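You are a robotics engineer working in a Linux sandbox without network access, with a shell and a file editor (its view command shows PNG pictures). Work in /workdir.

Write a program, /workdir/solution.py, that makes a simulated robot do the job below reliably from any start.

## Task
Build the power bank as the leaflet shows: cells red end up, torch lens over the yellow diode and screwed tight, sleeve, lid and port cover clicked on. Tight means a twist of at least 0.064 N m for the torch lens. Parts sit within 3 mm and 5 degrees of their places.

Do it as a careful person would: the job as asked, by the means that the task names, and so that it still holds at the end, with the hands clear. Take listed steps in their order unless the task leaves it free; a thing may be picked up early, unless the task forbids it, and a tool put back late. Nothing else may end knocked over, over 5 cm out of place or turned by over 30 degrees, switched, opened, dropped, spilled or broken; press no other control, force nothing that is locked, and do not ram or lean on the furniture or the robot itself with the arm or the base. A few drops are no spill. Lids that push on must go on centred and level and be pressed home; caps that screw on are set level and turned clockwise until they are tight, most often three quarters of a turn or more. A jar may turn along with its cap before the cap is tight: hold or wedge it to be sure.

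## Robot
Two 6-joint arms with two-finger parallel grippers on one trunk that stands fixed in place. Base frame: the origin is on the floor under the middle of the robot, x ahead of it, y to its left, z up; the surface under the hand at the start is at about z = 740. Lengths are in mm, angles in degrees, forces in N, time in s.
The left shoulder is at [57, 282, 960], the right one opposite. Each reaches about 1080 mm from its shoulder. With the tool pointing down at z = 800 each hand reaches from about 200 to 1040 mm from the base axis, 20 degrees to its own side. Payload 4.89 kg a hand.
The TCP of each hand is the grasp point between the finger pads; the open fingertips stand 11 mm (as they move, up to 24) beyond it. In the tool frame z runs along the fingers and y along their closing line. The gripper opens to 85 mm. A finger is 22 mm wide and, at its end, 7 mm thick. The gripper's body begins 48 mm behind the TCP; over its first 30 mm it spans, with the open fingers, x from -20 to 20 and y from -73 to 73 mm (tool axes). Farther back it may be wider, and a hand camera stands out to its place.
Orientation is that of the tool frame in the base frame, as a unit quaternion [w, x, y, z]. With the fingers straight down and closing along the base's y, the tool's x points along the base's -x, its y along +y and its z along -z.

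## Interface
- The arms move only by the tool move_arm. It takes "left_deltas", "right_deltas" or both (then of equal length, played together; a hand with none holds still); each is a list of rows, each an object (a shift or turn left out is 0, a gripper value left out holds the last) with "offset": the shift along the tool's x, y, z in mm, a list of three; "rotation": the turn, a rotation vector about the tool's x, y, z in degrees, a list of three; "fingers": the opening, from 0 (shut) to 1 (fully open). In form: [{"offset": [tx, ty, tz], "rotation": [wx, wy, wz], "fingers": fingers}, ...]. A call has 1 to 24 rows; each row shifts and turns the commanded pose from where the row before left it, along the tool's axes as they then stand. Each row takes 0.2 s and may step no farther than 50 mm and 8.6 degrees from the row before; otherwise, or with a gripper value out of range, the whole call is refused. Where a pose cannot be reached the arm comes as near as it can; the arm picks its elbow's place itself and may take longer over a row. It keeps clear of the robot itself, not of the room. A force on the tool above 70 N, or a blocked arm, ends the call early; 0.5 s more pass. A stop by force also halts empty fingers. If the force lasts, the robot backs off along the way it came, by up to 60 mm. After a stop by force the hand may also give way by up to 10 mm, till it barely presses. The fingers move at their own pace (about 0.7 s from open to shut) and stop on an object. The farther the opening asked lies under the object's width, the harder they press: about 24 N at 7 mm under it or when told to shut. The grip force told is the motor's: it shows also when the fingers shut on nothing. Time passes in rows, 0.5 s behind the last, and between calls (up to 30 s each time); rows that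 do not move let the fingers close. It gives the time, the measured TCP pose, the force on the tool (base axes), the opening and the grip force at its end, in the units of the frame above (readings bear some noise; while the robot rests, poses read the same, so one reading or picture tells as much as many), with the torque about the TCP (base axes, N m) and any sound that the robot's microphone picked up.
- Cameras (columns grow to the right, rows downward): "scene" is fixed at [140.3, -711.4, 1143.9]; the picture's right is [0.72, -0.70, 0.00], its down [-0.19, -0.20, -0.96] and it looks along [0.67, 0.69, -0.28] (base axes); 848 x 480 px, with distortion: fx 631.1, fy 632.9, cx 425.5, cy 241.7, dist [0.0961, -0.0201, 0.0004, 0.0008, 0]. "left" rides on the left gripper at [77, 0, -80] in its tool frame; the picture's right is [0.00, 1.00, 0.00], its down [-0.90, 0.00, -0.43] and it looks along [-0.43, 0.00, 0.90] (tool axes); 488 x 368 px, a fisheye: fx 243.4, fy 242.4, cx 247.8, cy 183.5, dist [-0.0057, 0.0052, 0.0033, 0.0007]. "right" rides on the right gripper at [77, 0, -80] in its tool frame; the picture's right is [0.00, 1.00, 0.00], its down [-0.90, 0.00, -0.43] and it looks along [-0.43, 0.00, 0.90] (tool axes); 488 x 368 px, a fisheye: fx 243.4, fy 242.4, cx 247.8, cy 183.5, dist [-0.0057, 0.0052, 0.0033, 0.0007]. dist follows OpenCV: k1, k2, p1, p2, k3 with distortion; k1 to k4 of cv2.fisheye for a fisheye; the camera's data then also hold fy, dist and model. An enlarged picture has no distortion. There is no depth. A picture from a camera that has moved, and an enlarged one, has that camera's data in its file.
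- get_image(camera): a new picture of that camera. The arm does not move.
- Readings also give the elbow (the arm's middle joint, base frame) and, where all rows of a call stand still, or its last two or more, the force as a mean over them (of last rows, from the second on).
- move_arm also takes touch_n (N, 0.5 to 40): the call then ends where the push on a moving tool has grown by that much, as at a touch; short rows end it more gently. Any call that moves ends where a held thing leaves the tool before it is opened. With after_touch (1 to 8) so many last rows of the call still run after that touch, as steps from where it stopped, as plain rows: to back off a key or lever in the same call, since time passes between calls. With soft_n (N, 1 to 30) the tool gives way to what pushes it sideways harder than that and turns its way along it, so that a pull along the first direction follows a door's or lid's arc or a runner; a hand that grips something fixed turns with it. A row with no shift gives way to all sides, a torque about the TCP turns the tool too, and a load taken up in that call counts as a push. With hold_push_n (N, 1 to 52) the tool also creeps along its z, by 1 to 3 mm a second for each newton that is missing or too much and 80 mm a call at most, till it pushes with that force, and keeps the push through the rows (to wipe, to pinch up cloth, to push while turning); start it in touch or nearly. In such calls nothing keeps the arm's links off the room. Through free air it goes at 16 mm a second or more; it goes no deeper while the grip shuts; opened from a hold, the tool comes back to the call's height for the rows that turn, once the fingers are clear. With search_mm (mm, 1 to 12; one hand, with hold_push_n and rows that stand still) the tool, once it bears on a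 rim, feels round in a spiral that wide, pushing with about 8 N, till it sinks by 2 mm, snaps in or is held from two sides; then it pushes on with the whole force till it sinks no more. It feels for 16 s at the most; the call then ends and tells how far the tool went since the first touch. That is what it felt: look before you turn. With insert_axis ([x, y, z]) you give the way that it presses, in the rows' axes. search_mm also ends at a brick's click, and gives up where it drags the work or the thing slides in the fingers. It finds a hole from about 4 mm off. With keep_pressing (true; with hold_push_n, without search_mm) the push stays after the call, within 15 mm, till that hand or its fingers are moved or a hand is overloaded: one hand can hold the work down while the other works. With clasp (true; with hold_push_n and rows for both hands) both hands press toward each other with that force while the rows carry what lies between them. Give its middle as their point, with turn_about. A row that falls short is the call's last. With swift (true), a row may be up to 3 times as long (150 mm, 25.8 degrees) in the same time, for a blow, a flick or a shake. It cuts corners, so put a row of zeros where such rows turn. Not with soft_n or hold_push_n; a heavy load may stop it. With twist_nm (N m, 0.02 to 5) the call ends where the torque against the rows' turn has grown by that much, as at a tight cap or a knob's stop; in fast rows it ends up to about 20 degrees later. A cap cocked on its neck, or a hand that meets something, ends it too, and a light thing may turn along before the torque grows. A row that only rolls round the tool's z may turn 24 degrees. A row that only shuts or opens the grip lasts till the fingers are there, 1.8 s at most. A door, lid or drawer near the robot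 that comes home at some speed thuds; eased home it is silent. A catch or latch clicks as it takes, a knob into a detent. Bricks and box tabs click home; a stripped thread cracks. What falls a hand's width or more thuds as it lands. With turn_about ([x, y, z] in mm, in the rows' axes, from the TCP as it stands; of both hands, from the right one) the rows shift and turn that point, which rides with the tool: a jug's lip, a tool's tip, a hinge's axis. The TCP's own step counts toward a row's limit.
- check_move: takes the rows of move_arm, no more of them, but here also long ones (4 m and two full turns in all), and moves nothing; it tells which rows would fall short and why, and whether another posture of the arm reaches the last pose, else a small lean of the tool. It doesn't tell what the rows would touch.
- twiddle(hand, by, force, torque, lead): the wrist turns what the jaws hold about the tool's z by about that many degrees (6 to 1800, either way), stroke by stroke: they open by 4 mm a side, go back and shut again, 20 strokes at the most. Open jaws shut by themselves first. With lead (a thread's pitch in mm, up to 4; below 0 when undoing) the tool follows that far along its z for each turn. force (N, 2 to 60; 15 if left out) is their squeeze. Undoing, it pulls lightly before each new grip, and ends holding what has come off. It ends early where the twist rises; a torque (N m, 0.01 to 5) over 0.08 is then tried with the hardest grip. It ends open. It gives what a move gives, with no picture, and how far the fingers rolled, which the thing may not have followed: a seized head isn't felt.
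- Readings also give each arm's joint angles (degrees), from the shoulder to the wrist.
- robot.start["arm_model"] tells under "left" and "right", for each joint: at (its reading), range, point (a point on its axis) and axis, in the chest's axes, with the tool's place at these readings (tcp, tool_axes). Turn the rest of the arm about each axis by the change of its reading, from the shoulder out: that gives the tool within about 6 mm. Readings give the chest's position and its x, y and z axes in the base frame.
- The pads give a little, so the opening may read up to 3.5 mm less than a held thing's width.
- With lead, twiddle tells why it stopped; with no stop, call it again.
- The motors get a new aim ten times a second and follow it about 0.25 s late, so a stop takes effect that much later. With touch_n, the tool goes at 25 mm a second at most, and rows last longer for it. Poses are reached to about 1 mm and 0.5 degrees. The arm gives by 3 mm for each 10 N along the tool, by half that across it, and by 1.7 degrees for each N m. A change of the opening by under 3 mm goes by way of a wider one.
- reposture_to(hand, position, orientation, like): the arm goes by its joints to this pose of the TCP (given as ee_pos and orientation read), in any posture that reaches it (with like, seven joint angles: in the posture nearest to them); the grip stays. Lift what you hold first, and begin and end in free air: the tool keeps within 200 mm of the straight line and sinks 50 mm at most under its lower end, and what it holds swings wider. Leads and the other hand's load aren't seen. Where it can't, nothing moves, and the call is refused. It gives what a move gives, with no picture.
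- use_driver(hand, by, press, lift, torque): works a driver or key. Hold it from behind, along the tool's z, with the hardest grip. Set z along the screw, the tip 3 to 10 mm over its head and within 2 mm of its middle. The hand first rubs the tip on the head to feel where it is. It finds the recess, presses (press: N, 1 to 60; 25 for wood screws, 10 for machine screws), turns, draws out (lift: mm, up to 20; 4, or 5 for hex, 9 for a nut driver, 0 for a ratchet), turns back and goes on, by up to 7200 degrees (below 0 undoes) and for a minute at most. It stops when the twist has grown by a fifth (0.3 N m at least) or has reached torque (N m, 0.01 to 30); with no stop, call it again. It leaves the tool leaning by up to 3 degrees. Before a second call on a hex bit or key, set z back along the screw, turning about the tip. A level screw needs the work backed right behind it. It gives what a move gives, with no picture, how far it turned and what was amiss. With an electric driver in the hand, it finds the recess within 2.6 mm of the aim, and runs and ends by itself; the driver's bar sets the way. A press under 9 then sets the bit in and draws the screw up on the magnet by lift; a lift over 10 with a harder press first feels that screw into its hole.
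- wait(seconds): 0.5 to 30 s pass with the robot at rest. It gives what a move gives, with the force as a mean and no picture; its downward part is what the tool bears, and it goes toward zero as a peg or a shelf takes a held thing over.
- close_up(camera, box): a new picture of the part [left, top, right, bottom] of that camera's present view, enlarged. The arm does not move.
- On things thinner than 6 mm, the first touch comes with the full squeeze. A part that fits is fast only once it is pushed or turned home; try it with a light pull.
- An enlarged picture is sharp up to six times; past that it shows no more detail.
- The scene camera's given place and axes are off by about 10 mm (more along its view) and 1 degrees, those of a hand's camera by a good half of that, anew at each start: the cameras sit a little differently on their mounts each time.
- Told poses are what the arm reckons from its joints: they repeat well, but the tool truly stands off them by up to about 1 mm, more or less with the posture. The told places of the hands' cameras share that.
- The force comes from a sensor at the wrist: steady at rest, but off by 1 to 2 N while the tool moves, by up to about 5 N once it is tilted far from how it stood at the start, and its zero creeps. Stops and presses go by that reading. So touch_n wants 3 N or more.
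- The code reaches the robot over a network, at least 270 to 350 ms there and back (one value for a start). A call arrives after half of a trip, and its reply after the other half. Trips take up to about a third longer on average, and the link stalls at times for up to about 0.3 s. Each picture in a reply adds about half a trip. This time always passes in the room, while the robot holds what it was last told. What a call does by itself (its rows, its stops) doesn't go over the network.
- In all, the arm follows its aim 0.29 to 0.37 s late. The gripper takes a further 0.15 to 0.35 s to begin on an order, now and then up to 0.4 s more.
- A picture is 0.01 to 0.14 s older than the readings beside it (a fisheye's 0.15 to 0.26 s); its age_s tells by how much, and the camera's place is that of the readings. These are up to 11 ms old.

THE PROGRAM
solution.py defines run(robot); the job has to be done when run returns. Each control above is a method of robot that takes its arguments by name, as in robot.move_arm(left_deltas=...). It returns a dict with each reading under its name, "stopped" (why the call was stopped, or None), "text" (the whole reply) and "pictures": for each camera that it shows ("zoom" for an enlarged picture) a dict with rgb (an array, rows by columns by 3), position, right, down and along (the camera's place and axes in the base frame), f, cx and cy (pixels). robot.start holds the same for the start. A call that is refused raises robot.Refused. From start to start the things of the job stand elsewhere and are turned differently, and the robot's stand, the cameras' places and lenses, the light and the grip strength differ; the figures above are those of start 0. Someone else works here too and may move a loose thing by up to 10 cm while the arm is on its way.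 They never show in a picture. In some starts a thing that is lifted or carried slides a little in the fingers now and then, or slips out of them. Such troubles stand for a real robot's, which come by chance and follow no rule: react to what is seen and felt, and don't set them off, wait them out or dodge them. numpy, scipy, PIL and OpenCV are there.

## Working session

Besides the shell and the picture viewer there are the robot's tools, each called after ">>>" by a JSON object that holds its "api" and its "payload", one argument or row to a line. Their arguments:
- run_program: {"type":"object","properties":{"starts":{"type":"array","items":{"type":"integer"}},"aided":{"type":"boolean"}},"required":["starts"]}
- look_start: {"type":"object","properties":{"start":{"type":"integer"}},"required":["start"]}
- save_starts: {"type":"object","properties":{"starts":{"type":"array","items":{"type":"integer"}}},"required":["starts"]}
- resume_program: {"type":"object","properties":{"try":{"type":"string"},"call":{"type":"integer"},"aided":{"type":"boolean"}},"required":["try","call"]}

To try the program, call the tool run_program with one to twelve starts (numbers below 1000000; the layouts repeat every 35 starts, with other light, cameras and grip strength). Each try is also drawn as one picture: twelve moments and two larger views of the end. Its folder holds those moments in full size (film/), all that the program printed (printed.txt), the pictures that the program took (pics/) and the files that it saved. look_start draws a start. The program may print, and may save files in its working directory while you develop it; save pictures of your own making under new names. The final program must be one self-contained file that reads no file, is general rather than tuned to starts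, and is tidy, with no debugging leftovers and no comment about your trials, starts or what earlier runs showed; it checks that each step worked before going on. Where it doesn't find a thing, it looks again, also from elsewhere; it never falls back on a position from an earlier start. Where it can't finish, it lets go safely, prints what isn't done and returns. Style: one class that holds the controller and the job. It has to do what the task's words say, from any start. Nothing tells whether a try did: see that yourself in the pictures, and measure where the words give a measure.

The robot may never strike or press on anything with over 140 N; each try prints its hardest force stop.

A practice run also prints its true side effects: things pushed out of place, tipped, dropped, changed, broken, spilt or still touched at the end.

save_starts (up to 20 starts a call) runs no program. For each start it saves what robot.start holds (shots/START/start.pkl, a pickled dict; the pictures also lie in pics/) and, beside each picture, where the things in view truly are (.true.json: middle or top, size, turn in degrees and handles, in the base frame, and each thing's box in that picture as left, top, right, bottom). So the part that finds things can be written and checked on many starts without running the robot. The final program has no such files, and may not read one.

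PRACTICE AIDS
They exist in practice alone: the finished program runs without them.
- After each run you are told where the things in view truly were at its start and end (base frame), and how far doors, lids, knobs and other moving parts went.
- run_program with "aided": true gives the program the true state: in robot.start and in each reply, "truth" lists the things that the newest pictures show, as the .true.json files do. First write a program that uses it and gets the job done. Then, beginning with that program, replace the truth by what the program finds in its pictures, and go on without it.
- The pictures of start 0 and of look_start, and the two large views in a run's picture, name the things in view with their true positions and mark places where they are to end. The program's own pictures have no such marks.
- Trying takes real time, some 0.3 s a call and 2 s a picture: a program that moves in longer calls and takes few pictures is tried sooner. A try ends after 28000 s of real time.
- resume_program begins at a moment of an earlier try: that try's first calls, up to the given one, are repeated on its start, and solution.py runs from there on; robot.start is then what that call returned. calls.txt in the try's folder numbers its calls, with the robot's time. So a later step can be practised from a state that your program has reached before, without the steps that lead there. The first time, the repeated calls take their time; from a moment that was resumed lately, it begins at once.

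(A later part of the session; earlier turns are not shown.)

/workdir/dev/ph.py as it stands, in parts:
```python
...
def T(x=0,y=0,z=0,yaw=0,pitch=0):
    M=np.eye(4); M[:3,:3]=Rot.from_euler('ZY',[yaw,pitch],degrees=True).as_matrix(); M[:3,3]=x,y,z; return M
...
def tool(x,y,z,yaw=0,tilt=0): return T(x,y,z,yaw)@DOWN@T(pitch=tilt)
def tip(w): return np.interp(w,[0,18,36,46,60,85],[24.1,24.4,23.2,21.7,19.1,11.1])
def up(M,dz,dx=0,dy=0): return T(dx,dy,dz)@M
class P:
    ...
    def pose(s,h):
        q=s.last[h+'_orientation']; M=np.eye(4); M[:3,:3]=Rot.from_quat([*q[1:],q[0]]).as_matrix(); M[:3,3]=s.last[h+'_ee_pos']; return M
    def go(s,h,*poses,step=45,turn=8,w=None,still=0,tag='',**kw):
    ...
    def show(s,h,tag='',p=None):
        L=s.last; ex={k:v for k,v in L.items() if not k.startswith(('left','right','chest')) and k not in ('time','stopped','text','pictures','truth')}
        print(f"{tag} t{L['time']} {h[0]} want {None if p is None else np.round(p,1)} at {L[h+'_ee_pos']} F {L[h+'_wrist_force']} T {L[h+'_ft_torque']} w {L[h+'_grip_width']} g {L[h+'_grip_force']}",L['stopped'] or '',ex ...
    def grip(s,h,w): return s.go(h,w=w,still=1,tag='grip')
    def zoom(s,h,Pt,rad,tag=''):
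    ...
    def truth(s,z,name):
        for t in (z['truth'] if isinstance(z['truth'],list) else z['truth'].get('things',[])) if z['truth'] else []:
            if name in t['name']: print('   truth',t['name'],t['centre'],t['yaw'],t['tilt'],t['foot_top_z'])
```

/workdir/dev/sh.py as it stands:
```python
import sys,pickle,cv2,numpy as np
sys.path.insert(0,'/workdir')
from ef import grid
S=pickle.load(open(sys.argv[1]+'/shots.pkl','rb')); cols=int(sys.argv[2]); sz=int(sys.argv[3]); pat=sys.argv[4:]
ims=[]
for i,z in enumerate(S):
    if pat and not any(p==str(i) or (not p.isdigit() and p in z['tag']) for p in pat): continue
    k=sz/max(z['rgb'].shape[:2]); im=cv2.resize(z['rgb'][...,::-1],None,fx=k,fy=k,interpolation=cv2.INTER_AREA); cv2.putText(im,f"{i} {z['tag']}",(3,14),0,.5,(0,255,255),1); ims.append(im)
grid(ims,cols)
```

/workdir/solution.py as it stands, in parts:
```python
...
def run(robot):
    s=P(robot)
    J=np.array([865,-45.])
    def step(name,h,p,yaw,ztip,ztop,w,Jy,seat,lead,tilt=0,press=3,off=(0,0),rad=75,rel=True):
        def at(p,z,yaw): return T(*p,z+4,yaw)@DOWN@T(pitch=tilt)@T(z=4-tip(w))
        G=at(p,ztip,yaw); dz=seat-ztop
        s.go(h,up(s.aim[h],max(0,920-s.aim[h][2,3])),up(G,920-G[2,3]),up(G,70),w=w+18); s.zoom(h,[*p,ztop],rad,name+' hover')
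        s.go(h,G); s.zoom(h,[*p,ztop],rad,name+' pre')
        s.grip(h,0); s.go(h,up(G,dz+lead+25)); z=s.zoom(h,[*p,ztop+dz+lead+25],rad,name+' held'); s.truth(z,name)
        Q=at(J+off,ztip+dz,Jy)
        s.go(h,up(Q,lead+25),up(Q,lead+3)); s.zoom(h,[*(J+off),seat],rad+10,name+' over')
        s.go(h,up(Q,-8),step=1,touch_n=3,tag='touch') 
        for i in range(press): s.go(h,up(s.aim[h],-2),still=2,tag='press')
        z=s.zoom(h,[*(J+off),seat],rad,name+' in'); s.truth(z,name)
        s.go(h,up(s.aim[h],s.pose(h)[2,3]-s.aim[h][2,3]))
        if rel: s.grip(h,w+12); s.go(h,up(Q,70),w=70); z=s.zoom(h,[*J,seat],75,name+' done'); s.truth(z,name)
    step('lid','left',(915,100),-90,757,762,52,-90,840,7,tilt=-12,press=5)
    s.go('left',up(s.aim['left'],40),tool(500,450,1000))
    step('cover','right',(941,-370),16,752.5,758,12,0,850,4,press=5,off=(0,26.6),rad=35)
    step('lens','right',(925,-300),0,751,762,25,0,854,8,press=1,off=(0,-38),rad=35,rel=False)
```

>>> {"api": "resume_program", "payload": {
  "try": "010_start0",
  "call": 215,
  "aided": true
}}

```text
start 0: the program ran to its end; ended at 484 s after 54 calls; force stops 0; side effects: pb lid is still touched; picture: runs/011_start0/film.png
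truly, at the start (base frame, mm): minus plate middle [760.0, -200.0, 757.0], turned -90.0 degrees; deep cell holder middle [755.0, -356.0, 763.0], turned -87.0 degrees; battery cell middle [745.0, 255.0, 780.0], turned -90.0 degrees; battery cell middle [745.0, 213.0, 780.0], turned -43.0 degrees; battery cell middle [745.0, 171.0, 780.0], turned 4.0 degrees; battery cell middle [745.0, 129.0, 780.0], turned 51.0 degrees; battery cell middle [745.0, 87.0, 780.0], turned 98.0 degrees; battery cell middle [805.0, 255.0, 780.0], turned 145.0 degrees; battery cell middle [805.0, 213.0, 780.0], turned -168.0 degrees; battery cell middle [805.0, 171.0, 780.0], turned -121.0 degrees; battery cell middle [805.0, 129.0, 780.0], turned -74.0 degrees; battery cell middle [805.0, 87.0, 780.0], turned -27.0 degrees; shallow cell holder middle [634.0, -77.0, 750.0], turned 63.0 degrees; plus plate middle [842.0, -340.0, 757.0], turned -90.0 degrees; circuit board middle [925.0, -200.0, 760.0], turned -90.0 degrees; case sleeve middle [915.0, 240.0, 785.0], turned -90.0 degrees
truly, at the end (base frame, mm): deep cell holder middle [866.0, -44.0, 769.0], turned -90.0 degrees; battery cell middle [855.0, -1.0, 786.0], turned -109.0 degrees; battery cell middle [876.0, -1.0, 786.0], turned -63.0 degrees; battery cell middle [854.0, -23.0, 786.0], turned -19.0 degrees; battery cell middle [876.0, -23.0, 786.0], turned 35.0 degrees; battery cell middle [855.0, -44.0, 786.0], turned 79.0 degrees; battery cell middle [855.0, -66.0, 786.0], turned 170.0 degrees; battery cell middle [876.0, -66.0, 786.0], turned -138.0 degrees; battery cell middle [855.0, -87.0, 786.0], turned -79.0 degrees; battery cell middle [876.0, -87.0, 786.0], turned -34.0 degrees; shallow cell holder middle [866.0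, -44.0, 819.0], turned 90.0 degrees; plus plate middle [866.0, -45.0, 822.0], turned -89.0 degrees; circuit board middle [866.0, -45.0, 826.0], turned -90.0 degrees; case sleeve middle [865.0, -44.0, 795.0], turned -90.0 degrees; top lid middle [865.0, -45.0, 837.0], turned -90.0 degrees; torch lens middle [924.0, -298.0, 755.0], turned -88.0 degrees
s on the row's line, as far along as the tool got {'stopped in row 6 (right hand)': "the force on the tool changed by as much as was asked (hand on the other arm); the commanded pose now lies on the row's line, as far along as the tool got"}
press t448.3 r want [865.  -18.4 895.5] at [882.9, -93.3, 896.0] F [-0.9, 0.1, -0.3] T [-0.02, -0.11, -0.05] w 12.2 g 23.8  
press t449.9 r want [870.4 -40.9 893.6] at [883.0, -93.2, 893.9] F [-0.6, 0.3, -0.2] T [-0.04, -0.07, -0.03] w 12.2 g 24.0  
press t451.6 r want [874.2 -56.6 891.7] at [882.8, -93.4, 891.8] F [-0.7, 0.3, -0.5] T [-0.03, -0.08, -0.04] w 12.2 g 23.3  
press t453.3 r want [876.8 -67.6 889.7] at [882.8, -93.3, 889.8] F [-0.4, -0.5, -0.1] T [0.08, -0.05, -0.03] w 12.2 g 23.6  
press t454.9 r want [878.6 -75.3 887.8] at [882.5, -93.1, 888.0] F [-0.6, 0.3, -0.6] T [-0.03, -0.08, -0.03] w 12.2 g 23.7  
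 t456.8 r want [879.7 -80.7 888. ] at [882.5, -93.1, 888.0] F [0.0, 0.5, -0.5] T [-0.07, 0.01, -0.03] w 12.2 g 24.7  
grip t458.4 r want None at [882.5, -93.1, 888.0] F [-0.3, 0.5, -0.6] T [-0.05, -0.03, -0.04] w 24.0 g 0.0  
 t460.4 r want [865.  -18.4 938.8] at [879.4, -77.5, 902.3] F [12.2, -29.6, -15.8] T [2.81, 1.47, -0.36] w 68.5 g 0.0  
 t464.4 r want [ 925.  -300.   844.9] at [939.1, -338.4, 797.8] F [-0.1, -0.8, -0.2] T [0.1, -0.01, -0.03] w 43.5 g 0.1  
 t466.4 r want [ 925.  -300.   774.9] at [937.6, -328.8, 758.1] F [6.3, -9.7, 19.4] T [-0.21, -0.06, -0.13] w 73.0 g 9.2  
grip t472.9 r want None at [936.3, -325.7, 749.5] F [2.6, -5.0, 11.3] T [0.03, -0.11, -0.05] w 84.8 g 1.2  
 t475.3 r want [ 925.  -300.   899.9] at [936.2, -330.0, 867.4] F [-0.4, 0.4, -0.9] T [-0.06, -0.04, -0.03] w 0.0 g 19.4  
 t478.5 r want [865.  -83.  877.9] at [870.1, -105.4, 867.5] F [-0.2, -0.9, 3.6] T [-0.09, -0.06, -0.04] w 0.0 g 19.8  
touch t480.7 r want [865.  -83.  858.9] at [870.0, -104.4, 867.7] F [-0.2, 0.1, 2.0] T [-0.01, 0.0, -0.04] w 0.0 g 19.6 stopped in row 4 (right hand): the force on the tool changed by as much as was asked; the commanded pose now lies on the row's line, as far along as the tool got {'stopped in row 4 (right hand)': "the force on the tool changed by as much as was asked; the commanded pose now lies on the row's line, as far along as the tool got"}
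press t482.3 r want [866.5 -89.5 872.3] at [870.0, -105.4, 866.4] F [0.4, -0.6, 4.8] T [0.04, 0.0, -0.04] w 0.0 g 19.6  
 t484.1 r want [866.5 -89.5 866.4] at [870.0, -106.1, 865.0] F [-1.1, -2.4, 11.4] T [0.02, -0.13, -0.04] w 0.0 g 19.1
```

```bash
cd /workdir; sed 's/the force on the tool changed by as much as was asked//g; s/the commanded pose now lies on the row.s line, as far along as the tool got//g' runs/011_start0/printed.txt | cut -c1-260 | head -30; grep -n "" runs/011_start0/calls.txt | sed -n 214,240p | tr '\n' ';'; python dev/sh.py runs/011_start0 6 320 lid cover
```

```text
 t403.0 l want [915.  103.4 847.2] at [914.9, 104.0, 847.5] F [-0.2, -0.3, 0.3] T [0.02, -0.04, 0.01] w 70.1 g 0.0  
 t405.0 l want [915.  103.4 777.2] at [914.9, 103.8, 777.3] F [0.3, -0.1, 0.4] T [0.01, 0.05, 0.01] w 70.1 g 0.0  
grip t408.1 l want None at [914.8, 103.8, 777.5] F [-0.2, -0.7, 0.4] T [0.1, -0.04, 0.0] w 51.5 g 23.2  
 t409.8 l want [915.  103.4 887.2] at [914.4, 103.0, 887.3] F [0.1, -0.2, -0.4] T [0.01, 0.03, -0.02] w 51.5 g 24.0  
   truth top lid [915.0, 99.0, 868.0] -90.0 0 [858.0, 878.0]
 t412.5 l want [865.  -41.6 865.2] at [864.9, -41.8, 865.0] F [-0.4, -0.7, -0.3] T [0.07, -0.05, 0.01] w 51.5 g 23.6  
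touch t415.6 l want [865.  -41.6 847.2] at [865.0, -41.7, 859.7] F [-0.9, 0.2, 0.0] T [0.04, 0.0, 0.03] w 51.5 g 23.9 stopped in row 8 (left hand): ;  {'stopped in row 8 (left hand)': "; "}
press t417.3 l want [865.  -41.6 857.7] at [865.0, -41.8, 858.0] F [0.0, -0.4, -0.1] T [0.07, 0.01, 0.0] w 51.5 g 23.4  
press t418.9 l want [865.  -41.7 855.8] at [864.7, -41.5, 856.8] F [0.1, -0.8, 1.9] T [0.06, 0.04, -0.01] w 51.5 g 23.7  
press t420.6 l want [864.9 -41.6 854.1] at [864.6, -41.4, 856.7] F [0.1, -0.7, 4.3] T [0.07, 0.05, -0.01] w 51.5 g 23.8  
press t422.3 l want [864.9 -41.6 852.1] at [864.6, -41.4, 856.6] F [0.1, -0.4, 7.1] T [0.03, 0.1, 0.0] w 51.5 g 24.1  
press t423.9 l want [864.9 -41.6 850.1] at [864.6, -41.3, 856.5] F [-0.3, -0.4, 10.7] T [0.05, 0.09, 0.0] w 51.5 g 24.0  
   truth top lid [865.0, -45.0, 837.0] -90.0 0 [827.0, 847.0]
 t425.7 l want [864.9 -41.6 856.5] at [864.6, -41.3, 856.8] F [0.4, -0.3, 2.0] T [0.01, 0.0, 0.0] w 51.5 g 23.3  
grip t427.4 l want None at [864.6, -41.3, 856.8] F [0.1, -0.1, 0.3] T [0.01, 0.01, -0.01] w 63.7 g 0.1  {'heard': 'snap'}
 t429.5 l want [865.  -41.6 925.2] at [864.8, -41.9, 924.6] F [0.3, -0.6, -0.1] T [0.07, 0.02, -0.02] w 70.7 g 0.0  
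   truth top lid [865.0, -45.0, 837.0] -90.0 0 [827.0, 848.0]
 t431.3 l want [ 500.  450. 1000.] at [863.6, -40.9, 934.1] F [0.3, -0.6, -0.1] T [0.05, 0.04, -0.02] w 70.7 g 0.1  
 t435.2 r want [ 941.  -370.   846.8] at [940.6, -370.1, 846.6] F [0.2, 0.4, 0.2] T [-0.07, 0.04, -0.02] w 30.1 g 0.0  
 t437.2 r want [ 941.  -370.   776.8] at [940.8, -370.1, 776.6] F [0.0, -0.2, -0.1] T [0.04, 0.0, -0.02] w 30.1 g 0.1  
grip t439.5 r want None at [940.8, -370.2, 777.1] F [-0.2, 0.7, 0.1] T [-0.09, 0.0, -0.03] w 12.5 g 23.6  
 t441.1 r want [ 941.  -370.   897.8] at [940.3, -369.6, 897.3] F [0.4, -0.2, -0.6] T [0.04, 0.06, -0.05] w 12.2 g 23.6  
 t444.1 r want [865.  -18.4 875.8] at [882.6, -93.9, 899.3] F [13.4, -23.1, -0.1] T [3.27, 1.85, -0.47] w 12.2 g 24.0  
touch t446.7 r want [865.  -18.4 860.8] at [882.7, -92.9, 897.5] F [-0.2, -1.5, -1.7] T [0.23, -0.08, -0.01] w 12.2 g 24.0 stopped in row 6 (right hand):  (hand on the other arm);  {'stopped in row 6 (right hand)': " (hand on the other arm); "}
press t448.3 r want [865.  -18.4 895.5] at [882.9, -93.3, 896.0] F [-0.9, 0.1, -0.3] T [-0.02, -0.11, -0.05] w 12.2 g 23.8  
press t449.9 r want [870.4 -40.9 893.6] at [883.0, -93.2, 893.9] F [-0.6, 0.3, -0.2] T [-0.04, -0.07, -0.03] w 12.2 g 24.0  
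press t451.6 r want [874.2 -56.6 891.7] at [882.8, -93.4, 891.8] F [-0.7, 0.3, -0.5] T [-0.03, -0.08, -0.04] w 12.2 g 23.3  
press t453.3 r want [876.8 -67.6 889.7] at [882.8, -93.3, 889.8] F [-0.4, -0.5, -0.1] T [0.08, -0.05, -0.03] w 12.2 g 23.6  
press t454.9 r want [878.6 -75.3 887.8] at [882.5, -93.1, 888.0] F [-0.6, 0.3, -0.6] T [-0.03, -0.08, -0.03] w 12.2 g 23.7  
 t456.8 r want [879.7 -80.7 888. ] at [882.5, -93.1, 888.0] F [0.0, 0.5, -0.5] T [-0.07, 0.01, -0.03] w 12.2 g 24.7  
214:214 399.1 s move_arm;215:215 400.6 s move_arm;216:216 403.0 s move_arm;217:217 403.4 s close_up;218:218 405.0 s move_arm;219:219 405.4 s close_up;220:220 408.1 s move_arm;221:221 409.8 s move_arm;222:222 410.2 s close_up;223:223 412.5 s move_arm;224:224 412.9 s close_up;225:225 415.6 s move_arm;226:226 417.3 s move_arm;227:227 418.9 s move_arm;228:228 420.6 s move_arm;229:229 422.3 s move_arm;230:230 423.9 s move_arm;231:231 424.3 s close_up;232:232 425.7 s move_arm;233:233 427.4 s move_arm;234:234 429.5 s move_arm;235:235 429.9 s close_up;236:236 431.3 s move_arm;237:237 435.2 s move_arm;238:238 435.6 s close_up;239:239 437.2 s move_arm;240:240 437.6 s close_up;
```

View /workdir/tmp/a.png

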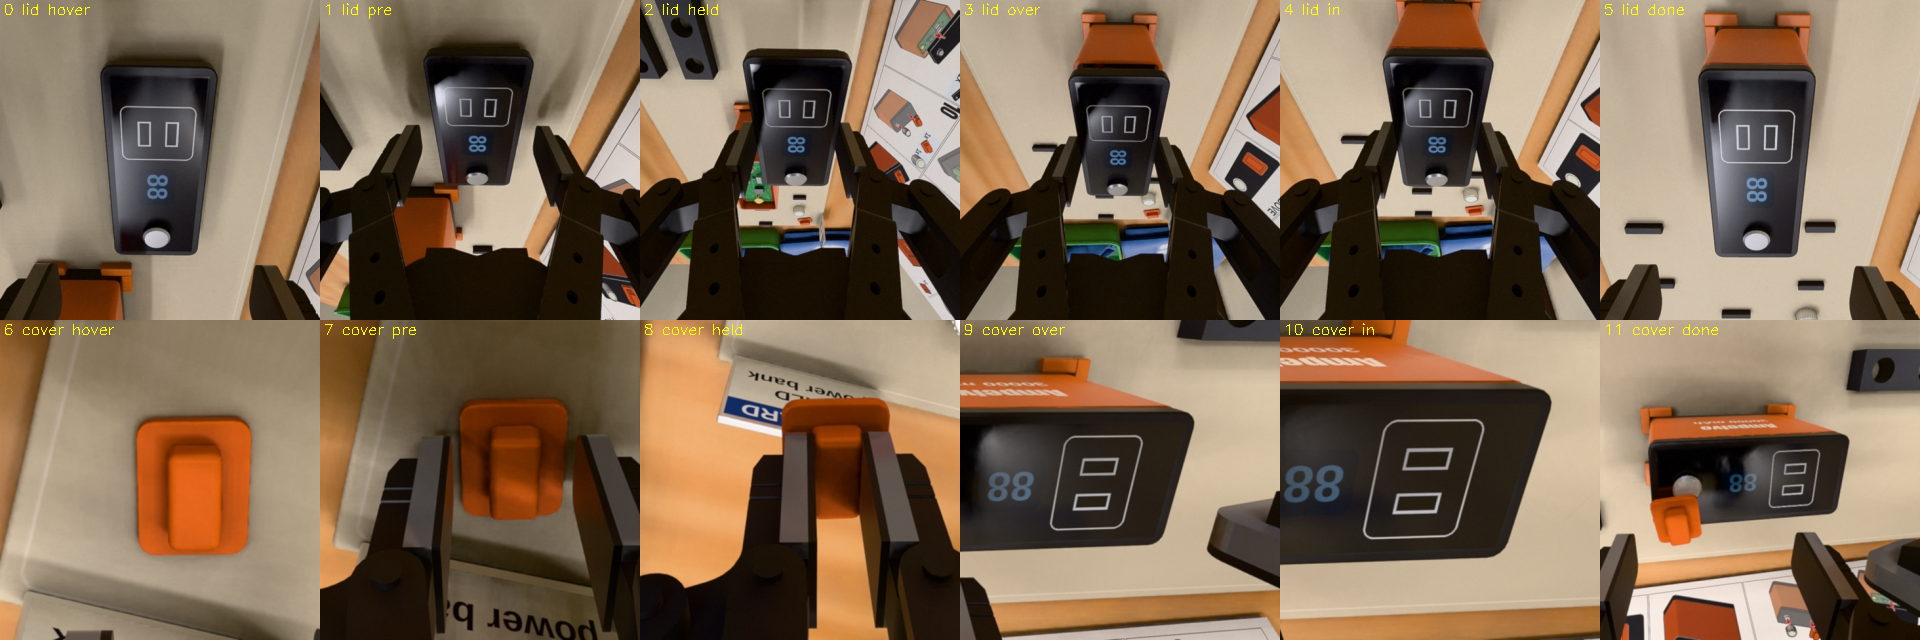

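```bash
cd /workdir; python - <<'E'
s=open('solution.py').read()
a=s.index("    step('lid'")
s=s[:a]+'''    r=s.go('left',up(s.aim['left'],40),tool(500,450,1000)); print(r['text'][:100],'...',r['text'][-500:]); print({k:v for k,v in r.items() if k not in('text','truth','pictures') and 'right' not in k})
    s.aim['left']=s.pose('left')
    s.go('left',tool(500,450,1000))
    step('cover','right',(941,-370),16,752.5,758,12,0,850,4,press=5,off=(0,26.6),rad=35)
    step('lens','right',(925,-300),0,751,762,25,0,854,8,press=1,off=(0,-38),rad=35,rel=False)
'''
open('solution.py','w').write(s)
E
```

```text
(no output)
```

>>> {"api": "resume_program", "payload": {
  "try": "011_start0",
  "call": 234,
  "aided": true
}}

```text
start 0: the program ran to its end; ended at 487 s after 35 calls; force stops 0; side effects: pb lens is still touched; picture: runs/012_start0/film.png
truly, at the start (base frame, mm): minus plate middle [760.0, -200.0, 757.0], turned -90.0 degrees; deep cell holder middle [755.0, -356.0, 763.0], turned -87.0 degrees; battery cell middle [745.0, 255.0, 780.0], turned -90.0 degrees; battery cell middle [745.0, 213.0, 780.0], turned -43.0 degrees; battery cell middle [745.0, 171.0, 780.0], turned 4.0 degrees; battery cell middle [745.0, 129.0, 780.0], turned 51.0 degrees; battery cell middle [745.0, 87.0, 780.0], turned 98.0 degrees; battery cell middle [805.0, 255.0, 780.0], turned 145.0 degrees; battery cell middle [805.0, 213.0, 780.0], turned -168.0 degrees; battery cell middle [805.0, 171.0, 780.0], turned -121.0 degrees; battery cell middle [805.0, 129.0, 780.0], turned -74.0 degrees; battery cell middle [805.0, 87.0, 780.0], turned -27.0 degrees; shallow cell holder middle [634.0, -77.0, 750.0], turned 63.0 degrees; plus plate middle [842.0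, -340.0, 757.0], turned -90.0 degrees; circuit board middle [925.0, -200.0, 760.0], turned -90.0 degrees; case sleeve middle [915.0, 240.0, 785.0], turned -90.0 degrees
truly, at the end (base frame, mm): shallow cell holder middle [866.0, -44.0, 819.0], turned 90.0 degrees; plus plate middle [865.0, -44.0, 822.0], turned -91.0 degrees; circuit board middle [865.0, -45.0, 826.0], turned -90.0 degrees; case sleeve middle [865.0, -44.0, 796.0], turned -90.0 degrees; top lid middle [865.0, -45.0, 838.0], turned -90.0 degrees; torch lens middle [865.0, -83.0, 851.0], turned -90.0 degrees; port cover middle [866.0, -19.0, 848.0], turned -90.0 degrees; bottom shell middle [866.0, -44.0, 753.0], turned -90.0 degrees; beige job board middle [845.0, -45.0, 772.0], turned -90.0 degrees; power bank leaflet middle [1111.0, -14.0, 873.0], turned -88.0 degrees
 868.5] at [865.7, -18.3, 870.4] F [-1.9, -1.6, 2.8] T [0.12, -0.14, -0.03] w 12.2 g 23.3  
press t454.8 r want [865.3 -18.4 867.1] at [865.5, -18.2, 870.2] F [-2.6, -1.4, 6.2] T [0.04, -0.12, -0.04] w 12.2 g 23.7  
press t456.5 r want [865.3 -18.4 865.1] at [865.4, -18.1, 870.2] F [-2.3, -1.5, 8.2] T [0.05, -0.07, -0.03] w 12.2 g 24.1  
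press t458.2 r want [865.3 -18.4 863.1] at [865.3, -18.0, 870.1] F [-3.2, -1.7, 11.4] T [0.03, -0.13, -0.04] w 12.2 g 23.6  
press t459.8 r want [865.3 -18.4 861.1] at [865.5, -18.2, 869.7] F [-3.1, -1.2, 14.5] T [-0.06, -0.1, -0.06] w 12.2 g 23.9  {'heard': 'pop'}
   truth port cover [866.0, -18.0, 847.0] -90.0 1 [841.0, 852.0]
 t461.6 r want [865.3 -18.4 869.7] at [866.0, -18.2, 870.0] F [0.0, 0.6, 2.9] T [-0.17, -0.12, -0.05] w 12.2 g 23.9  
grip t463.8 r want None at [865.2, -18.8, 869.0] F [-0.1, 0.0, -0.7] T [0.01, -0.01, -0.02] w 24.0 g 0.0  
 t466.1 r want [865.  -18.4 938.8] at [863.0, -19.1, 937.7] F [0.4, 0.0, -0.4] T [0.0, 0.06, -0.04] w 70.4 g 0.1  
   truth port cover [866.0, -19.0, 847.0] -90.0 0 [841.0, 852.0]
 t470.1 r want [ 925.  -300.   844.9] at [925.0, -300.2, 845.4] F [-0.4, -0.4, 0.3] T [0.05, -0.04, -0.02] w 43.2 g 0.1  
 t472.0 r want [ 925.  -300.   774.9] at [925.2, -300.3, 774.8] F [-0.2, 0.4, -0.6] T [-0.07, -0.01, -0.02] w 43.2 g 0.1  
grip t475.1 r want None at [925.2, -300.3, 775.0] F [-0.6, 0.2, 0.2] T [-0.02, -0.07, -0.03] w 25.0 g 23.6  
 t476.8 r want [ 925.  -300.   899.9] at [925.5, -299.9, 899.9] F [-0.2, 0.2, -1.1] T [-0.03, -0.02, -0.04] w 25.0 g 23.5  
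   truth torch lens [925.0, -300.0, 880.0] -90.0 1 [873.0, 887.0]
 t479.8 r want [865.  -83.  877.9] at [864.9, -82.7, 878.2] F [-0.4, -0.1, 0.3] T [0.03, -0.05, -0.03] w 25.0 g 23.4  
touch t483.4 r want [865.  -83.  858.9] at [865.1, -82.7, 871.6] F [-0.8, -0.2, 1.2] T [-0.01, -0.15, -0.04] w 25.0 g 24.0 stopped in row 11 (right hand): the force on the tool changed by as much as was asked; the commanded pose now lies on the row's line, as far along as the tool got {'stopped in row 11 (right hand)': "the force on the tool changed by as much as was asked; the commanded pose now lies on the row's line, as far along as the tool got"}
press t485.1 r want [865.  -82.9 869.6] at [865.2, -82.8, 871.1] F [-0.4, -0.2, 4.0] T [-0.02, -0.01, -0.04] w 25.0 g 24.0  
   truth torch lens [865.0, -83.0, 851.0] -90.0 1 [844.0, 859.0]
 t486.9 r want [865.  -82.9 871.1] at [865.2, -82.8, 871.1] F [0.0, -0.3, 2.8] T [0.01, 0.0, -0.04] w 25.0 g 23.2
```

```bash
cd /workdir; cat > dev/log.sh <<'E'
sed 's/the force on the tool changed by as much as was asked//g; s/the commanded pose now lies on the row.s line, as far along as the tool got//g; s/{.stopped in row[^}]*}//' $1/printed.txt | cut -c1-${2:-220}
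E
sh dev/log.sh runs/012_start0 900 | head -28; tail -1 runs/012_start0/calls.txt; python dev/sh.py runs/012_start0 6 320
```

```text
 t430.8 l want [ 500.  450. 1000.] at [863.8, -40.9, 934.6] F [0.2, -0.6, -0.3] T [0.06, 0.03, -0.03] w 70.7 g 0.0  
time: 430.8
left_ee_pos: [863.8, -40.9, 934.6]
left_orientation: [0.077, 0.705, 0.702, -0.072]
left_ ... t by 30.0 mm and 0.0 degrees)
right_ee_pos: [600.1, -299.4, 1000.8]
right_orientation: [-0.002, -0.001, 1.0, -0.001]
right_wrist_force: [-0.5, -0.3, -0.9]
right_ft_torque: [0.05, -0.08, -0.04]
right_grip_width: 70.1
right_grip_force: 0.1
right_joint angles: [-1.4, 9.5, 0.0, 100.7, 110.0, 90.1, -1.4]
right_elbow: [131.1, -415.0, 1378.8]
left joints allow a turn about the tool's z of: [100.0, -240.0]
chest position: [-0.1, 0.3, 959.9]
chest axes: [[1.0, 0.0, 0.0], [0.0, 1.0, 0.0], [0.0, 0.0, 1.0]]
{'stopped': None, 'time': 430.8, 'left_ee_pos': [863.8, -40.9, 934.6], 'left_orientation': [0.077, 0.705, 0.702, -0.072], 'left_wrist_force': [0.2, -0.6, -0.3], 'left_ft_torque': [0.06, 0.03, -0.03], 'left_grip_width': 70.7, 'left_grip_force': 0.0, 'left_joint angles': [18.5, 74.9, 0.0, 1.3, 80.5, 78.7, -71.3], 'left_elbow': [447.0, 283.0, 1069.8], 'left hand out of reach, approached as far as the arm can': 'row 1 (row 1: joint 3 at its end (1 is at the shoulder); short by 30.0 mm and 0.0 degrees)', "left joints allow a turn about the tool's z of": [100.0, -240.0], 'chest position': [-0.1, 0.3, 959.9], 'chest axes': [[1.0, 0.0, 0.0], [0.0, 1.0, 0.0], [0.0, 0.0, 1.0]]}
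 t434.8 l want [ 500.  450. 1000.] at [497.7, 448.7, 998.8] F [0.0, -0.7, 0.0] T [0.08, 0.0, -0.01] w 70.7 g 0.1  
 t438.8 r want [ 941.  -370.   846.8] at [941.2, -370.3, 847.1] F [0.6, 0.0, 0.1] T [0.0, 0.08, -0.02] w 30.1 g 0.0  
 t440.8 r want [ 941.  -370.   776.8] at [940.7, -369.9, 776.8] F [0.6, 0.3, 0.0] T [-0.05, 0.07, -0.03] w 30.1 g 0.0  
grip t443.0 r want None at [940.6, -369.9, 777.0] F [0.2, 0.5, 0.3] T [-0.03, 0.02, -0.03] w 12.2 g 23.8  
 t444.6 r want [ 941.  -370.   897.8] at [941.0, -369.9, 897.8] F [0.0, -0.6, -0.5] T [0.09, 0.02, -0.03] w 12.2 g 23.9  
   truth port cover [941.0, -370.0, 875.0] -74.0 1 [869.0, 880.0]
 t448.1 r want [865.  -18.4 875.8] at [865.6, -18.8, 876.3] F [-0.3, 0.3, -0.4] T [-0.04, -0.03, -0.03] w 12.2 g 23.9  
touch t451.5 r want [865.  -18.4 860.8] at [865.7, -18.5, 870.5] F [-0.9, -1.5, -0.7] T [0.08, -0.15, -0.05] w 12.2 g 23.4 stopped in row 10 (right hand): ;  {'heard': 'snap', 'stopped in row 10 (right hand)': "; "}
press t453.1 r want [865.1 -18.5 868.5] at [865.7, -18.3, 870.4] F [-1.9, -1.6, 2.8] T [0.12, -0.14, -0.03] w 12.2 g 23.3  
press t454.8 r want [865.3 -18.4 867.1] at [865.5, -18.2, 870.2] F [-2.6, -1.4, 6.2] T [0.04, -0.12, -0.04] w 12.2 g 23.7  
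press t456.5 r want [865.3 -18.4 865.1] at [865.4, -18.1, 870.2] F [-2.3, -1.5, 8.2] T [0.05, -0.07, -0.03] w 12.2 g 24.1  
269 486.9 s move_arm
```

View /workdir/tmp/a.png

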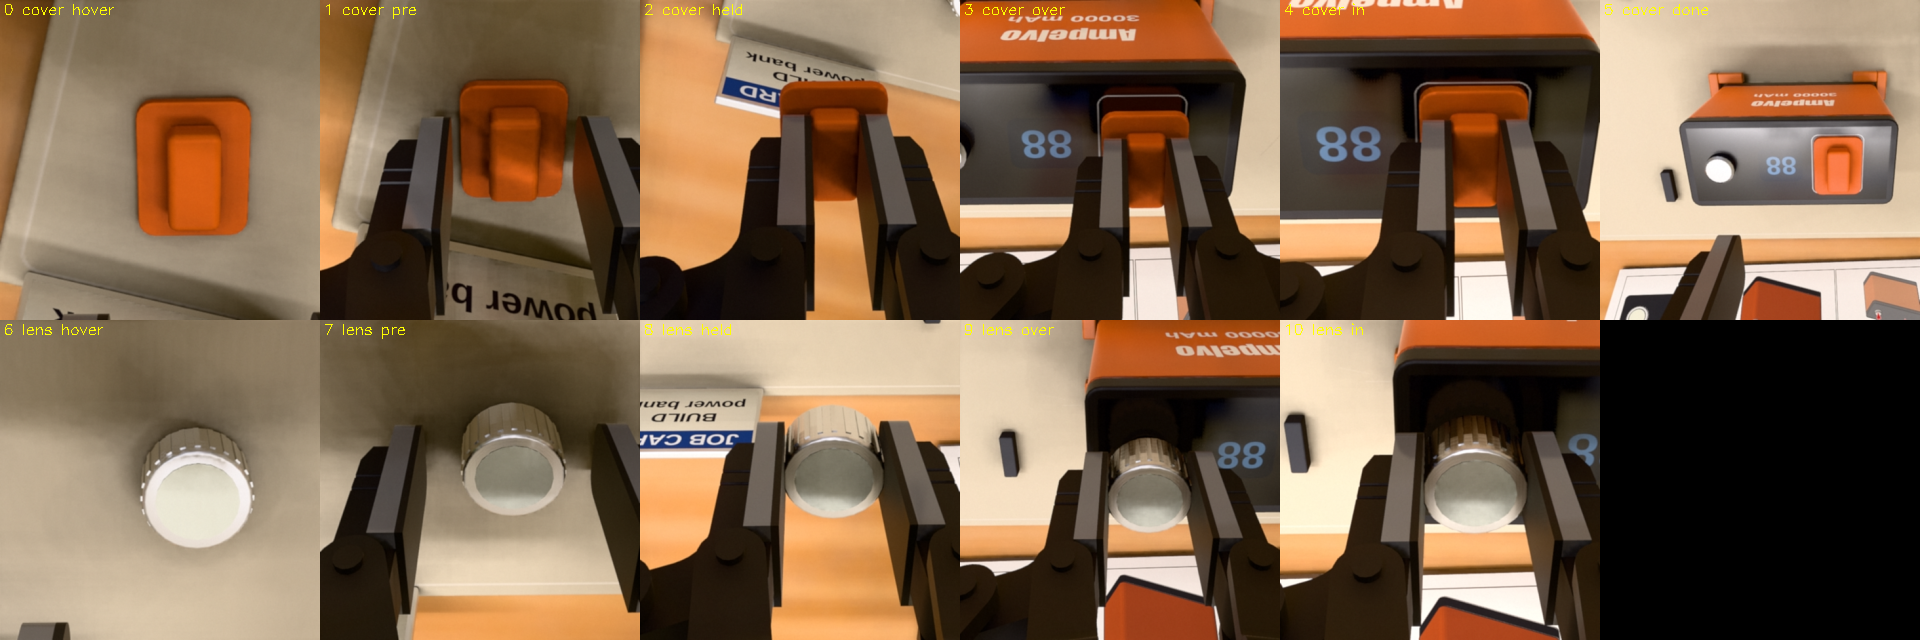

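```bash
cd /workdir; cat > solution.py <<'E'
import sys; sys.path.insert(0,'/workdir/dev')
from ph import *
def run(robot):
    s=P(robot); h='right'
    def tw(**k):
        s.last=robot.twiddle(hand=h,**k); s.show(h,str(k)); s.aim[h]=s.pose(h)
        z=s.zoom(h,[865,-83,856],35,'lens')
        for t in z['truth']:
            if 'lens' in t['name'] or 'lid' in t['name']: print('   ',t)
    for k in range(3):
        for i in range(6):
            s.go(h,s.aim[h]@T(yaw=30),still=4,turn=15,hold_push_n=3,tag=f'turn {k} {30*(i+1)}')
            if abs(s.last['right_ft_torque'][2])>.3: break
        z=s.zoom(h,[865,-83,856],35,'lens'); s.truth(z,'lens')
        s.grip(h,35); s.go(h,s.aim[h]@T(yaw=-90),s.aim[h]@T(yaw=-180),turn=20,still=2,tag='back'); s.grip(h,0)
E
```

```text
(no output)
```

>>> {"api": "resume_program", "payload": {
  "try": "012_start0",
  "call": 269,
  "aided": true
}}

```text
start 0: the program ran to its end; ended at 555 s after 30 calls; force stops 0; side effects: pb lens is still touched; picture: runs/013_start0/film.png
truly, at the start (base frame, mm): minus plate middle [760.0, -200.0, 757.0], turned -90.0 degrees; deep cell holder middle [755.0, -356.0, 763.0], turned -87.0 degrees; battery cell middle [745.0, 255.0, 780.0], turned -90.0 degrees; battery cell middle [745.0, 213.0, 780.0], turned -43.0 degrees; battery cell middle [745.0, 171.0, 780.0], turned 4.0 degrees; battery cell middle [745.0, 129.0, 780.0], turned 51.0 degrees; battery cell middle [745.0, 87.0, 780.0], turned 98.0 degrees; battery cell middle [805.0, 255.0, 780.0], turned 145.0 degrees; battery cell middle [805.0, 213.0, 780.0], turned -168.0 degrees; battery cell middle [805.0, 171.0, 780.0], turned -121.0 degrees; battery cell middle [805.0, 129.0, 780.0],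 turned -74.0 degrees; battery cell middle [805.0, 87.0, 780.0], turned -27.0 degrees; shallow cell holder middle [634.0, -77.0, 750.0], turned 63.0 degrees; plus plate middle [842.0, -340.0, 757.0], turned -90.0 degrees; circuit board middle [925.0, -200.0, 760.0], turned -90.0 degrees; case sleeve middle [915.0, 240.0, 785.0], turned -90.0 degrees
truly, at the end (base frame, mm): case sleeve middle [866.0, -45.0, 795.0], turned -91.0 degrees; top lid middle [866.0, -45.0, 837.0], turned -92.0 degrees; torch lens middle [865.0, -83.0, 850.0], turned 109.0 degrees; port cover middle [866.0, -19.0, 847.0], turned -91.0 degrees; bottom shell middle [866.0, -45.0, 753.0], turned -90.0 degrees; beige job board middle [845.0, -45.0, 772.0], turned -90.0 degrees; power bank leaflet middle [1111.0, -14.0, 873.0], turned -88.0 degrees
[-0.1, -0.3, 0.8] T [0.06, -0.02, -0.05] w 34.9 g 0.2  
grip t508.7 r want None at [865.8, -83.0, 870.2] F [-0.5, 0.1, 0.5] T [-0.01, -0.07, -0.05] w 25.0 g 23.5  
turn 1 30 t510.9 r want [865.3 -82.9 870.2] at [865.2, -82.8, 868.6] F [-1.2, -0.9, 2.4] T [0.14, -0.17, -0.04] w 25.0 g 23.8  
turn 1 60 t513.2 r want [865.2 -82.8 868.6] at [865.1, -82.9, 868.5] F [-0.6, 0.0, 2.4] T [0.0, -0.08, -0.01] w 25.0 g 23.6  
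turn 1 90 t515.7 r want [865.1 -82.9 868.5] at [865.0, -82.9, 868.4] F [-0.8, -0.9, 2.4] T [0.09, -0.06, -0.02] w 25.0 g 23.7  
turn 1 120 t518.1 r want [865.  -82.9 868.4] at [865.1, -82.9, 868.3] F [-0.1, -0.1, 1.8] T [-0.03, 0.0, -0.02] w 25.0 g 23.3  
turn 1 150 t520.3 r want [865.1 -82.9 868.3] at [865.1, -82.8, 868.2] F [-0.7, -0.1, 2.6] T [-0.02, -0.01, -0.03] w 25.0 g 23.9  
turn 1 180 t522.8 r want [865.1 -82.8 868.2] at [864.9, -83.1, 868.1] F [0.6, 0.9, 2.8] T [0.06, -0.04, -0.02] w 25.0 g 23.9  
   truth torch lens [865.0, -83.0, 850.0] -71.0 0 [843.0, 857.0]
grip t525.9 r want None at [864.9, -83.0, 867.3] F [-0.6, -0.3, 0.2] T [0.05, -0.07, -0.04] w 35.2 g 0.0  
back t530.3 r want [864.9 -83.1 867.9] at [865.0, -83.0, 867.4] F [0.1, 0.3, -1.1] T [-0.04, 0.03, -0.03] w 35.2 g 0.0  
grip t531.9 r want None at [864.9, -82.7, 867.3] F [-0.4, 0.6, -0.6] T [-0.07, -0.05, -0.04] w 25.0 g 24.0  
turn 2 30 t534.2 r want [864.9 -82.9 867.6] at [865.0, -82.6, 867.1] F [-0.8, -0.4, 3.4] T [0.05, 0.0, -0.02] w 25.0 g 23.6  
turn 2 60 t536.5 r want [865.  -82.6 867.1] at [865.0, -82.5, 867.1] F [-0.4, -0.3, 2.6] T [0.07, -0.04, -0.05] w 25.0 g 23.6  
turn 2 90 t538.7 r want [865.  -82.5 867.1] at [865.1, -82.5, 867.0] F [-0.3, 0.3, 2.6] T [-0.01, -0.04, -0.02] w 25.0 g 23.9  
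turn 2 120 t540.9 r want [865.1 -82.5 867. ] at [865.0, -82.5, 866.9] F [-0.7, 0.1, 2.4] T [0.02, -0.11, -0.01] w 25.0 g 23.7  
turn 2 150 t543.1 r want [865.  -82.5 866.9] at [865.0, -82.6, 866.8] F [-0.8, -0.4, 4.2] T [0.05, -0.08, -0.02] w 25.0 g 23.7  
turn 2 180 t545.4 r want [865.  -82.6 866.8] at [865.1, -83.1, 866.5] F [-0.9, 0.4, 2.9] T [0.0, -0.11, -0.02] w 25.0 g 23.7  
   truth torch lens [865.0, -83.0, 850.0] 109.0 0 [843.0, 857.0]
grip t548.5 r want None at [865.0, -83.0, 865.9] F [-0.8, 0.0, -0.5] T [0.01, -0.1, -0.04] w 35.2 g 0.1  
back t552.9 r want [865.1 -83.1 866.3] at [864.5, -82.5, 864.9] F [-0.6, 0.8, 0.4] T [-0.1, -0.08, -0.03] w 35.2 g 0.1  
grip t554.5 r want None at [864.6, -82.8, 865.4] F [-0.7, 0.5, -0.4] T [-0.09, -0.12, -0.04] w 25.0 g 24.4
```

```bash
cd /workdir; sh dev/log.sh runs/013_start0 260
```

```text
turn 0 30 t489.1 r want [865.2 -83.2 871.1] at [865.1, -83.2, 871.1] F [-0.1, -0.3, 2.0] T [0.02, 0.0, -0.02] w 25.0 g 24.2  
turn 0 60 t491.4 r want [865.1 -83.2 871.1] at [865.1, -83.1, 871.0] F [-0.3, 0.1, 2.5] T [0.0, -0.03, -0.03] w 25.0 g 24.0  
turn 0 90 t493.6 r want [865.1 -83.1 871. ] at [864.9, -83.0, 871.0] F [0.2, -0.1, 3.4] T [0.02, 0.06, -0.02] w 25.0 g 23.8  
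turn 0 120 t495.9 r want [864.9 -83.  871. ] at [864.7, -82.9, 870.9] F [0.1, -0.3, 2.5] T [0.05, 0.02, -0.01] w 25.0 g 23.9  
turn 0 150 t498.2 r want [864.7 -82.9 870.9] at [864.4, -82.7, 871.1] F [-0.7, 0.5, 3.4] T [0.05, 0.01, -0.01] w 25.0 g 24.5  
turn 0 180 t499.5 r want [864.4 -82.7 871.1] at [865.3, -83.3, 870.7] F [-1.0, 1.2, 3.2] T [0.03, -0.02, -0.02] w 25.0 g 23.9  
   truth torch lens [865.0, -84.0, 851.0] 108.0 1 [844.0, 858.0]
grip t502.6 r want None at [864.9, -83.2, 869.8] F [-0.3, 0.1, 0.4] T [-0.01, -0.04, -0.04] w 34.9 g 0.0  
back t507.1 r want [865.2 -83.3 870.4] at [864.8, -82.0, 869.6] F [-0.1, -0.3, 0.8] T [0.06, -0.02, -0.05] w 34.9 g 0.2  
grip t508.7 r want None at [865.8, -83.0, 870.2] F [-0.5, 0.1, 0.5] T [-0.01, -0.07, -0.05] w 25.0 g 23.5  
turn 1 30 t510.9 r want [865.3 -82.9 870.2] at [865.2, -82.8, 868.6] F [-1.2, -0.9, 2.4] T [0.14, -0.17, -0.04] w 25.0 g 23.8  
turn 1 60 t513.2 r want [865.2 -82.8 868.6] at [865.1, -82.9, 868.5] F [-0.6, 0.0, 2.4] T [0.0, -0.08, -0.01] w 25.0 g 23.6  
turn 1 90 t515.7 r want [865.1 -82.9 868.5] at [865.0, -82.9, 868.4] F [-0.8, -0.9, 2.4] T [0.09, -0.06, -0.02] w 25.0 g 23.7  
turn 1 120 t518.1 r want [865.  -82.9 868.4] at [865.1, -82.9, 868.3] F [-0.1, -0.1, 1.8] T [-0.03, 0.0, -0.02] w 25.0 g 23.3  
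turn 1 150 t520.3 r want [865.1 -82.9 868.3] at [865.1, -82.8, 868.2] F [-0.7, -0.1, 2.6] T [-0.02, -0.01, -0.03] w 25.0 g 23.9  
turn 1 180 t522.8 r want [865.1 -82.8 868.2] at [864.9, -83.1, 868.1] F [0.6, 0.9, 2.8] T [0.06, -0.04, -0.02] w 25.0 g 23.9  
   truth torch lens [865.0, -83.0, 850.0] -71.0 0 [843.0, 857.0]
grip t525.9 r want None at [864.9, -83.0, 867.3] F [-0.6, -0.3, 0.2] T [0.05, -0.07, -0.04] w 35.2 g 0.0  
back t530.3 r want [864.9 -83.1 867.9] at [865.0, -83.0, 867.4] F [0.1, 0.3, -1.1] T [-0.04, 0.03, -0.03] w 35.2 g 0.0  
grip t531.9 r want None at [864.9, -82.7, 867.3] F [-0.4, 0.6, -0.6] T [-0.07, -0.05, -0.04] w 25.0 g 24.0  
turn 2 30 t534.2 r want [864.9 -82.9 867.6] at [865.0, -82.6, 867.1] F [-0.8, -0.4, 3.4] T [0.05, 0.0, -0.02] w 25.0 g 23.6  
turn 2 60 t536.5 r want [865.  -82.6 867.1] at [865.0, -82.5, 867.1] F [-0.4, -0.3, 2.6] T [0.07, -0.04, -0.05] w 25.0 g 23.6  
turn 2 90 t538.7 r want [865.  -82.5 867.1] at [865.1, -82.5, 867.0] F [-0.3, 0.3, 2.6] T [-0.01, -0.04, -0.02] w 25.0 g 23.9  
turn 2 120 t540.9 r want [865.1 -82.5 867. ] at [865.0, -82.5, 866.9] F [-0.7, 0.1, 2.4] T [0.02, -0.11, -0.01] w 25.0 g 23.7  
turn 2 150 t543.1 r want [865.  -82.5 866.9] at [865.0, -82.6, 866.8] F [-0.8, -0.4, 4.2] T [0.05, -0.08, -0.02] w 25.0 g 23.7  
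turn 2 180 t545.4 r want [865.  -82.6 866.8] at [865.1, -83.1, 866.5] F [-0.9, 0.4, 2.9] T [0.0, -0.11, -0.02] w 25.0 g 23.7  
   truth torch lens [865.0, -83.0, 850.0] 109.0 0 [843.0, 857.0]
grip t548.5 r want None at [865.0, -83.0, 865.9] F [-0.8, 0.0, -0.5] T [0.01, -0.1, -0.04] w 35.2 g 0.1  
back t552.9 r want [865.1 -83.1 866.3] at [864.5, -82.5, 864.9] F [-0.6, 0.8, 0.4] T [-0.1, -0.08, -0.03] w 35.2 g 0.1  
grip t554.5 r want None at [864.6, -82.8, 865.4] F [-0.7, 0.5, -0.4] T [-0.09, -0.12, -0.04] w 25.0 g 24.4  
```

```bash
cd /workdir; cat > solution.py <<'E'
import sys; sys.path.insert(0,'/workdir/dev')
from ph import *
def run(robot):
    s=P(robot); h='right'
    def tr(*names):
        z=s.zoom(h,[865,-45,840],70,'x')
        for t in z['truth']:
            if any(n in t['name'] for n in names): print('   ',t)
    def tw(**k):
        s.last=robot.twiddle(hand=h,**k); s.show(h,str(k)); s.aim[h]=s.pose(h); print(s.last['right_orientation']); tr('lens','lid')
    tw(by=720,torque=0.08,lead=2)
    tw(by=720,torque=0.08,lead=2)
    def pull(name,y,ztip,w,yaw):
        G=tool(865.3,y,ztip+tip(w),yaw)
        s.go(h,up(s.aim[h],895-s.aim[h][2,3]),up(G,895-G[2,3]),w=w+14); s.go(h,G); s.grip(h,0); s.go(h,still=3,tag='base')
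        for i in range(6): s.go(h,up(s.aim[h],1.2),still=3,tag='pull '+name)
        tr('lens','lid','cover','sleeve','shell')
        s.go(h,G,step=2,touch_n=3); s.grip(h,w+14)
    pull('cover',-18.6,846,12,0)
    pull('lens',-83,846,25,0)
    pull('lid',-55,835,52,90)
E
```

```text
(no output)
```

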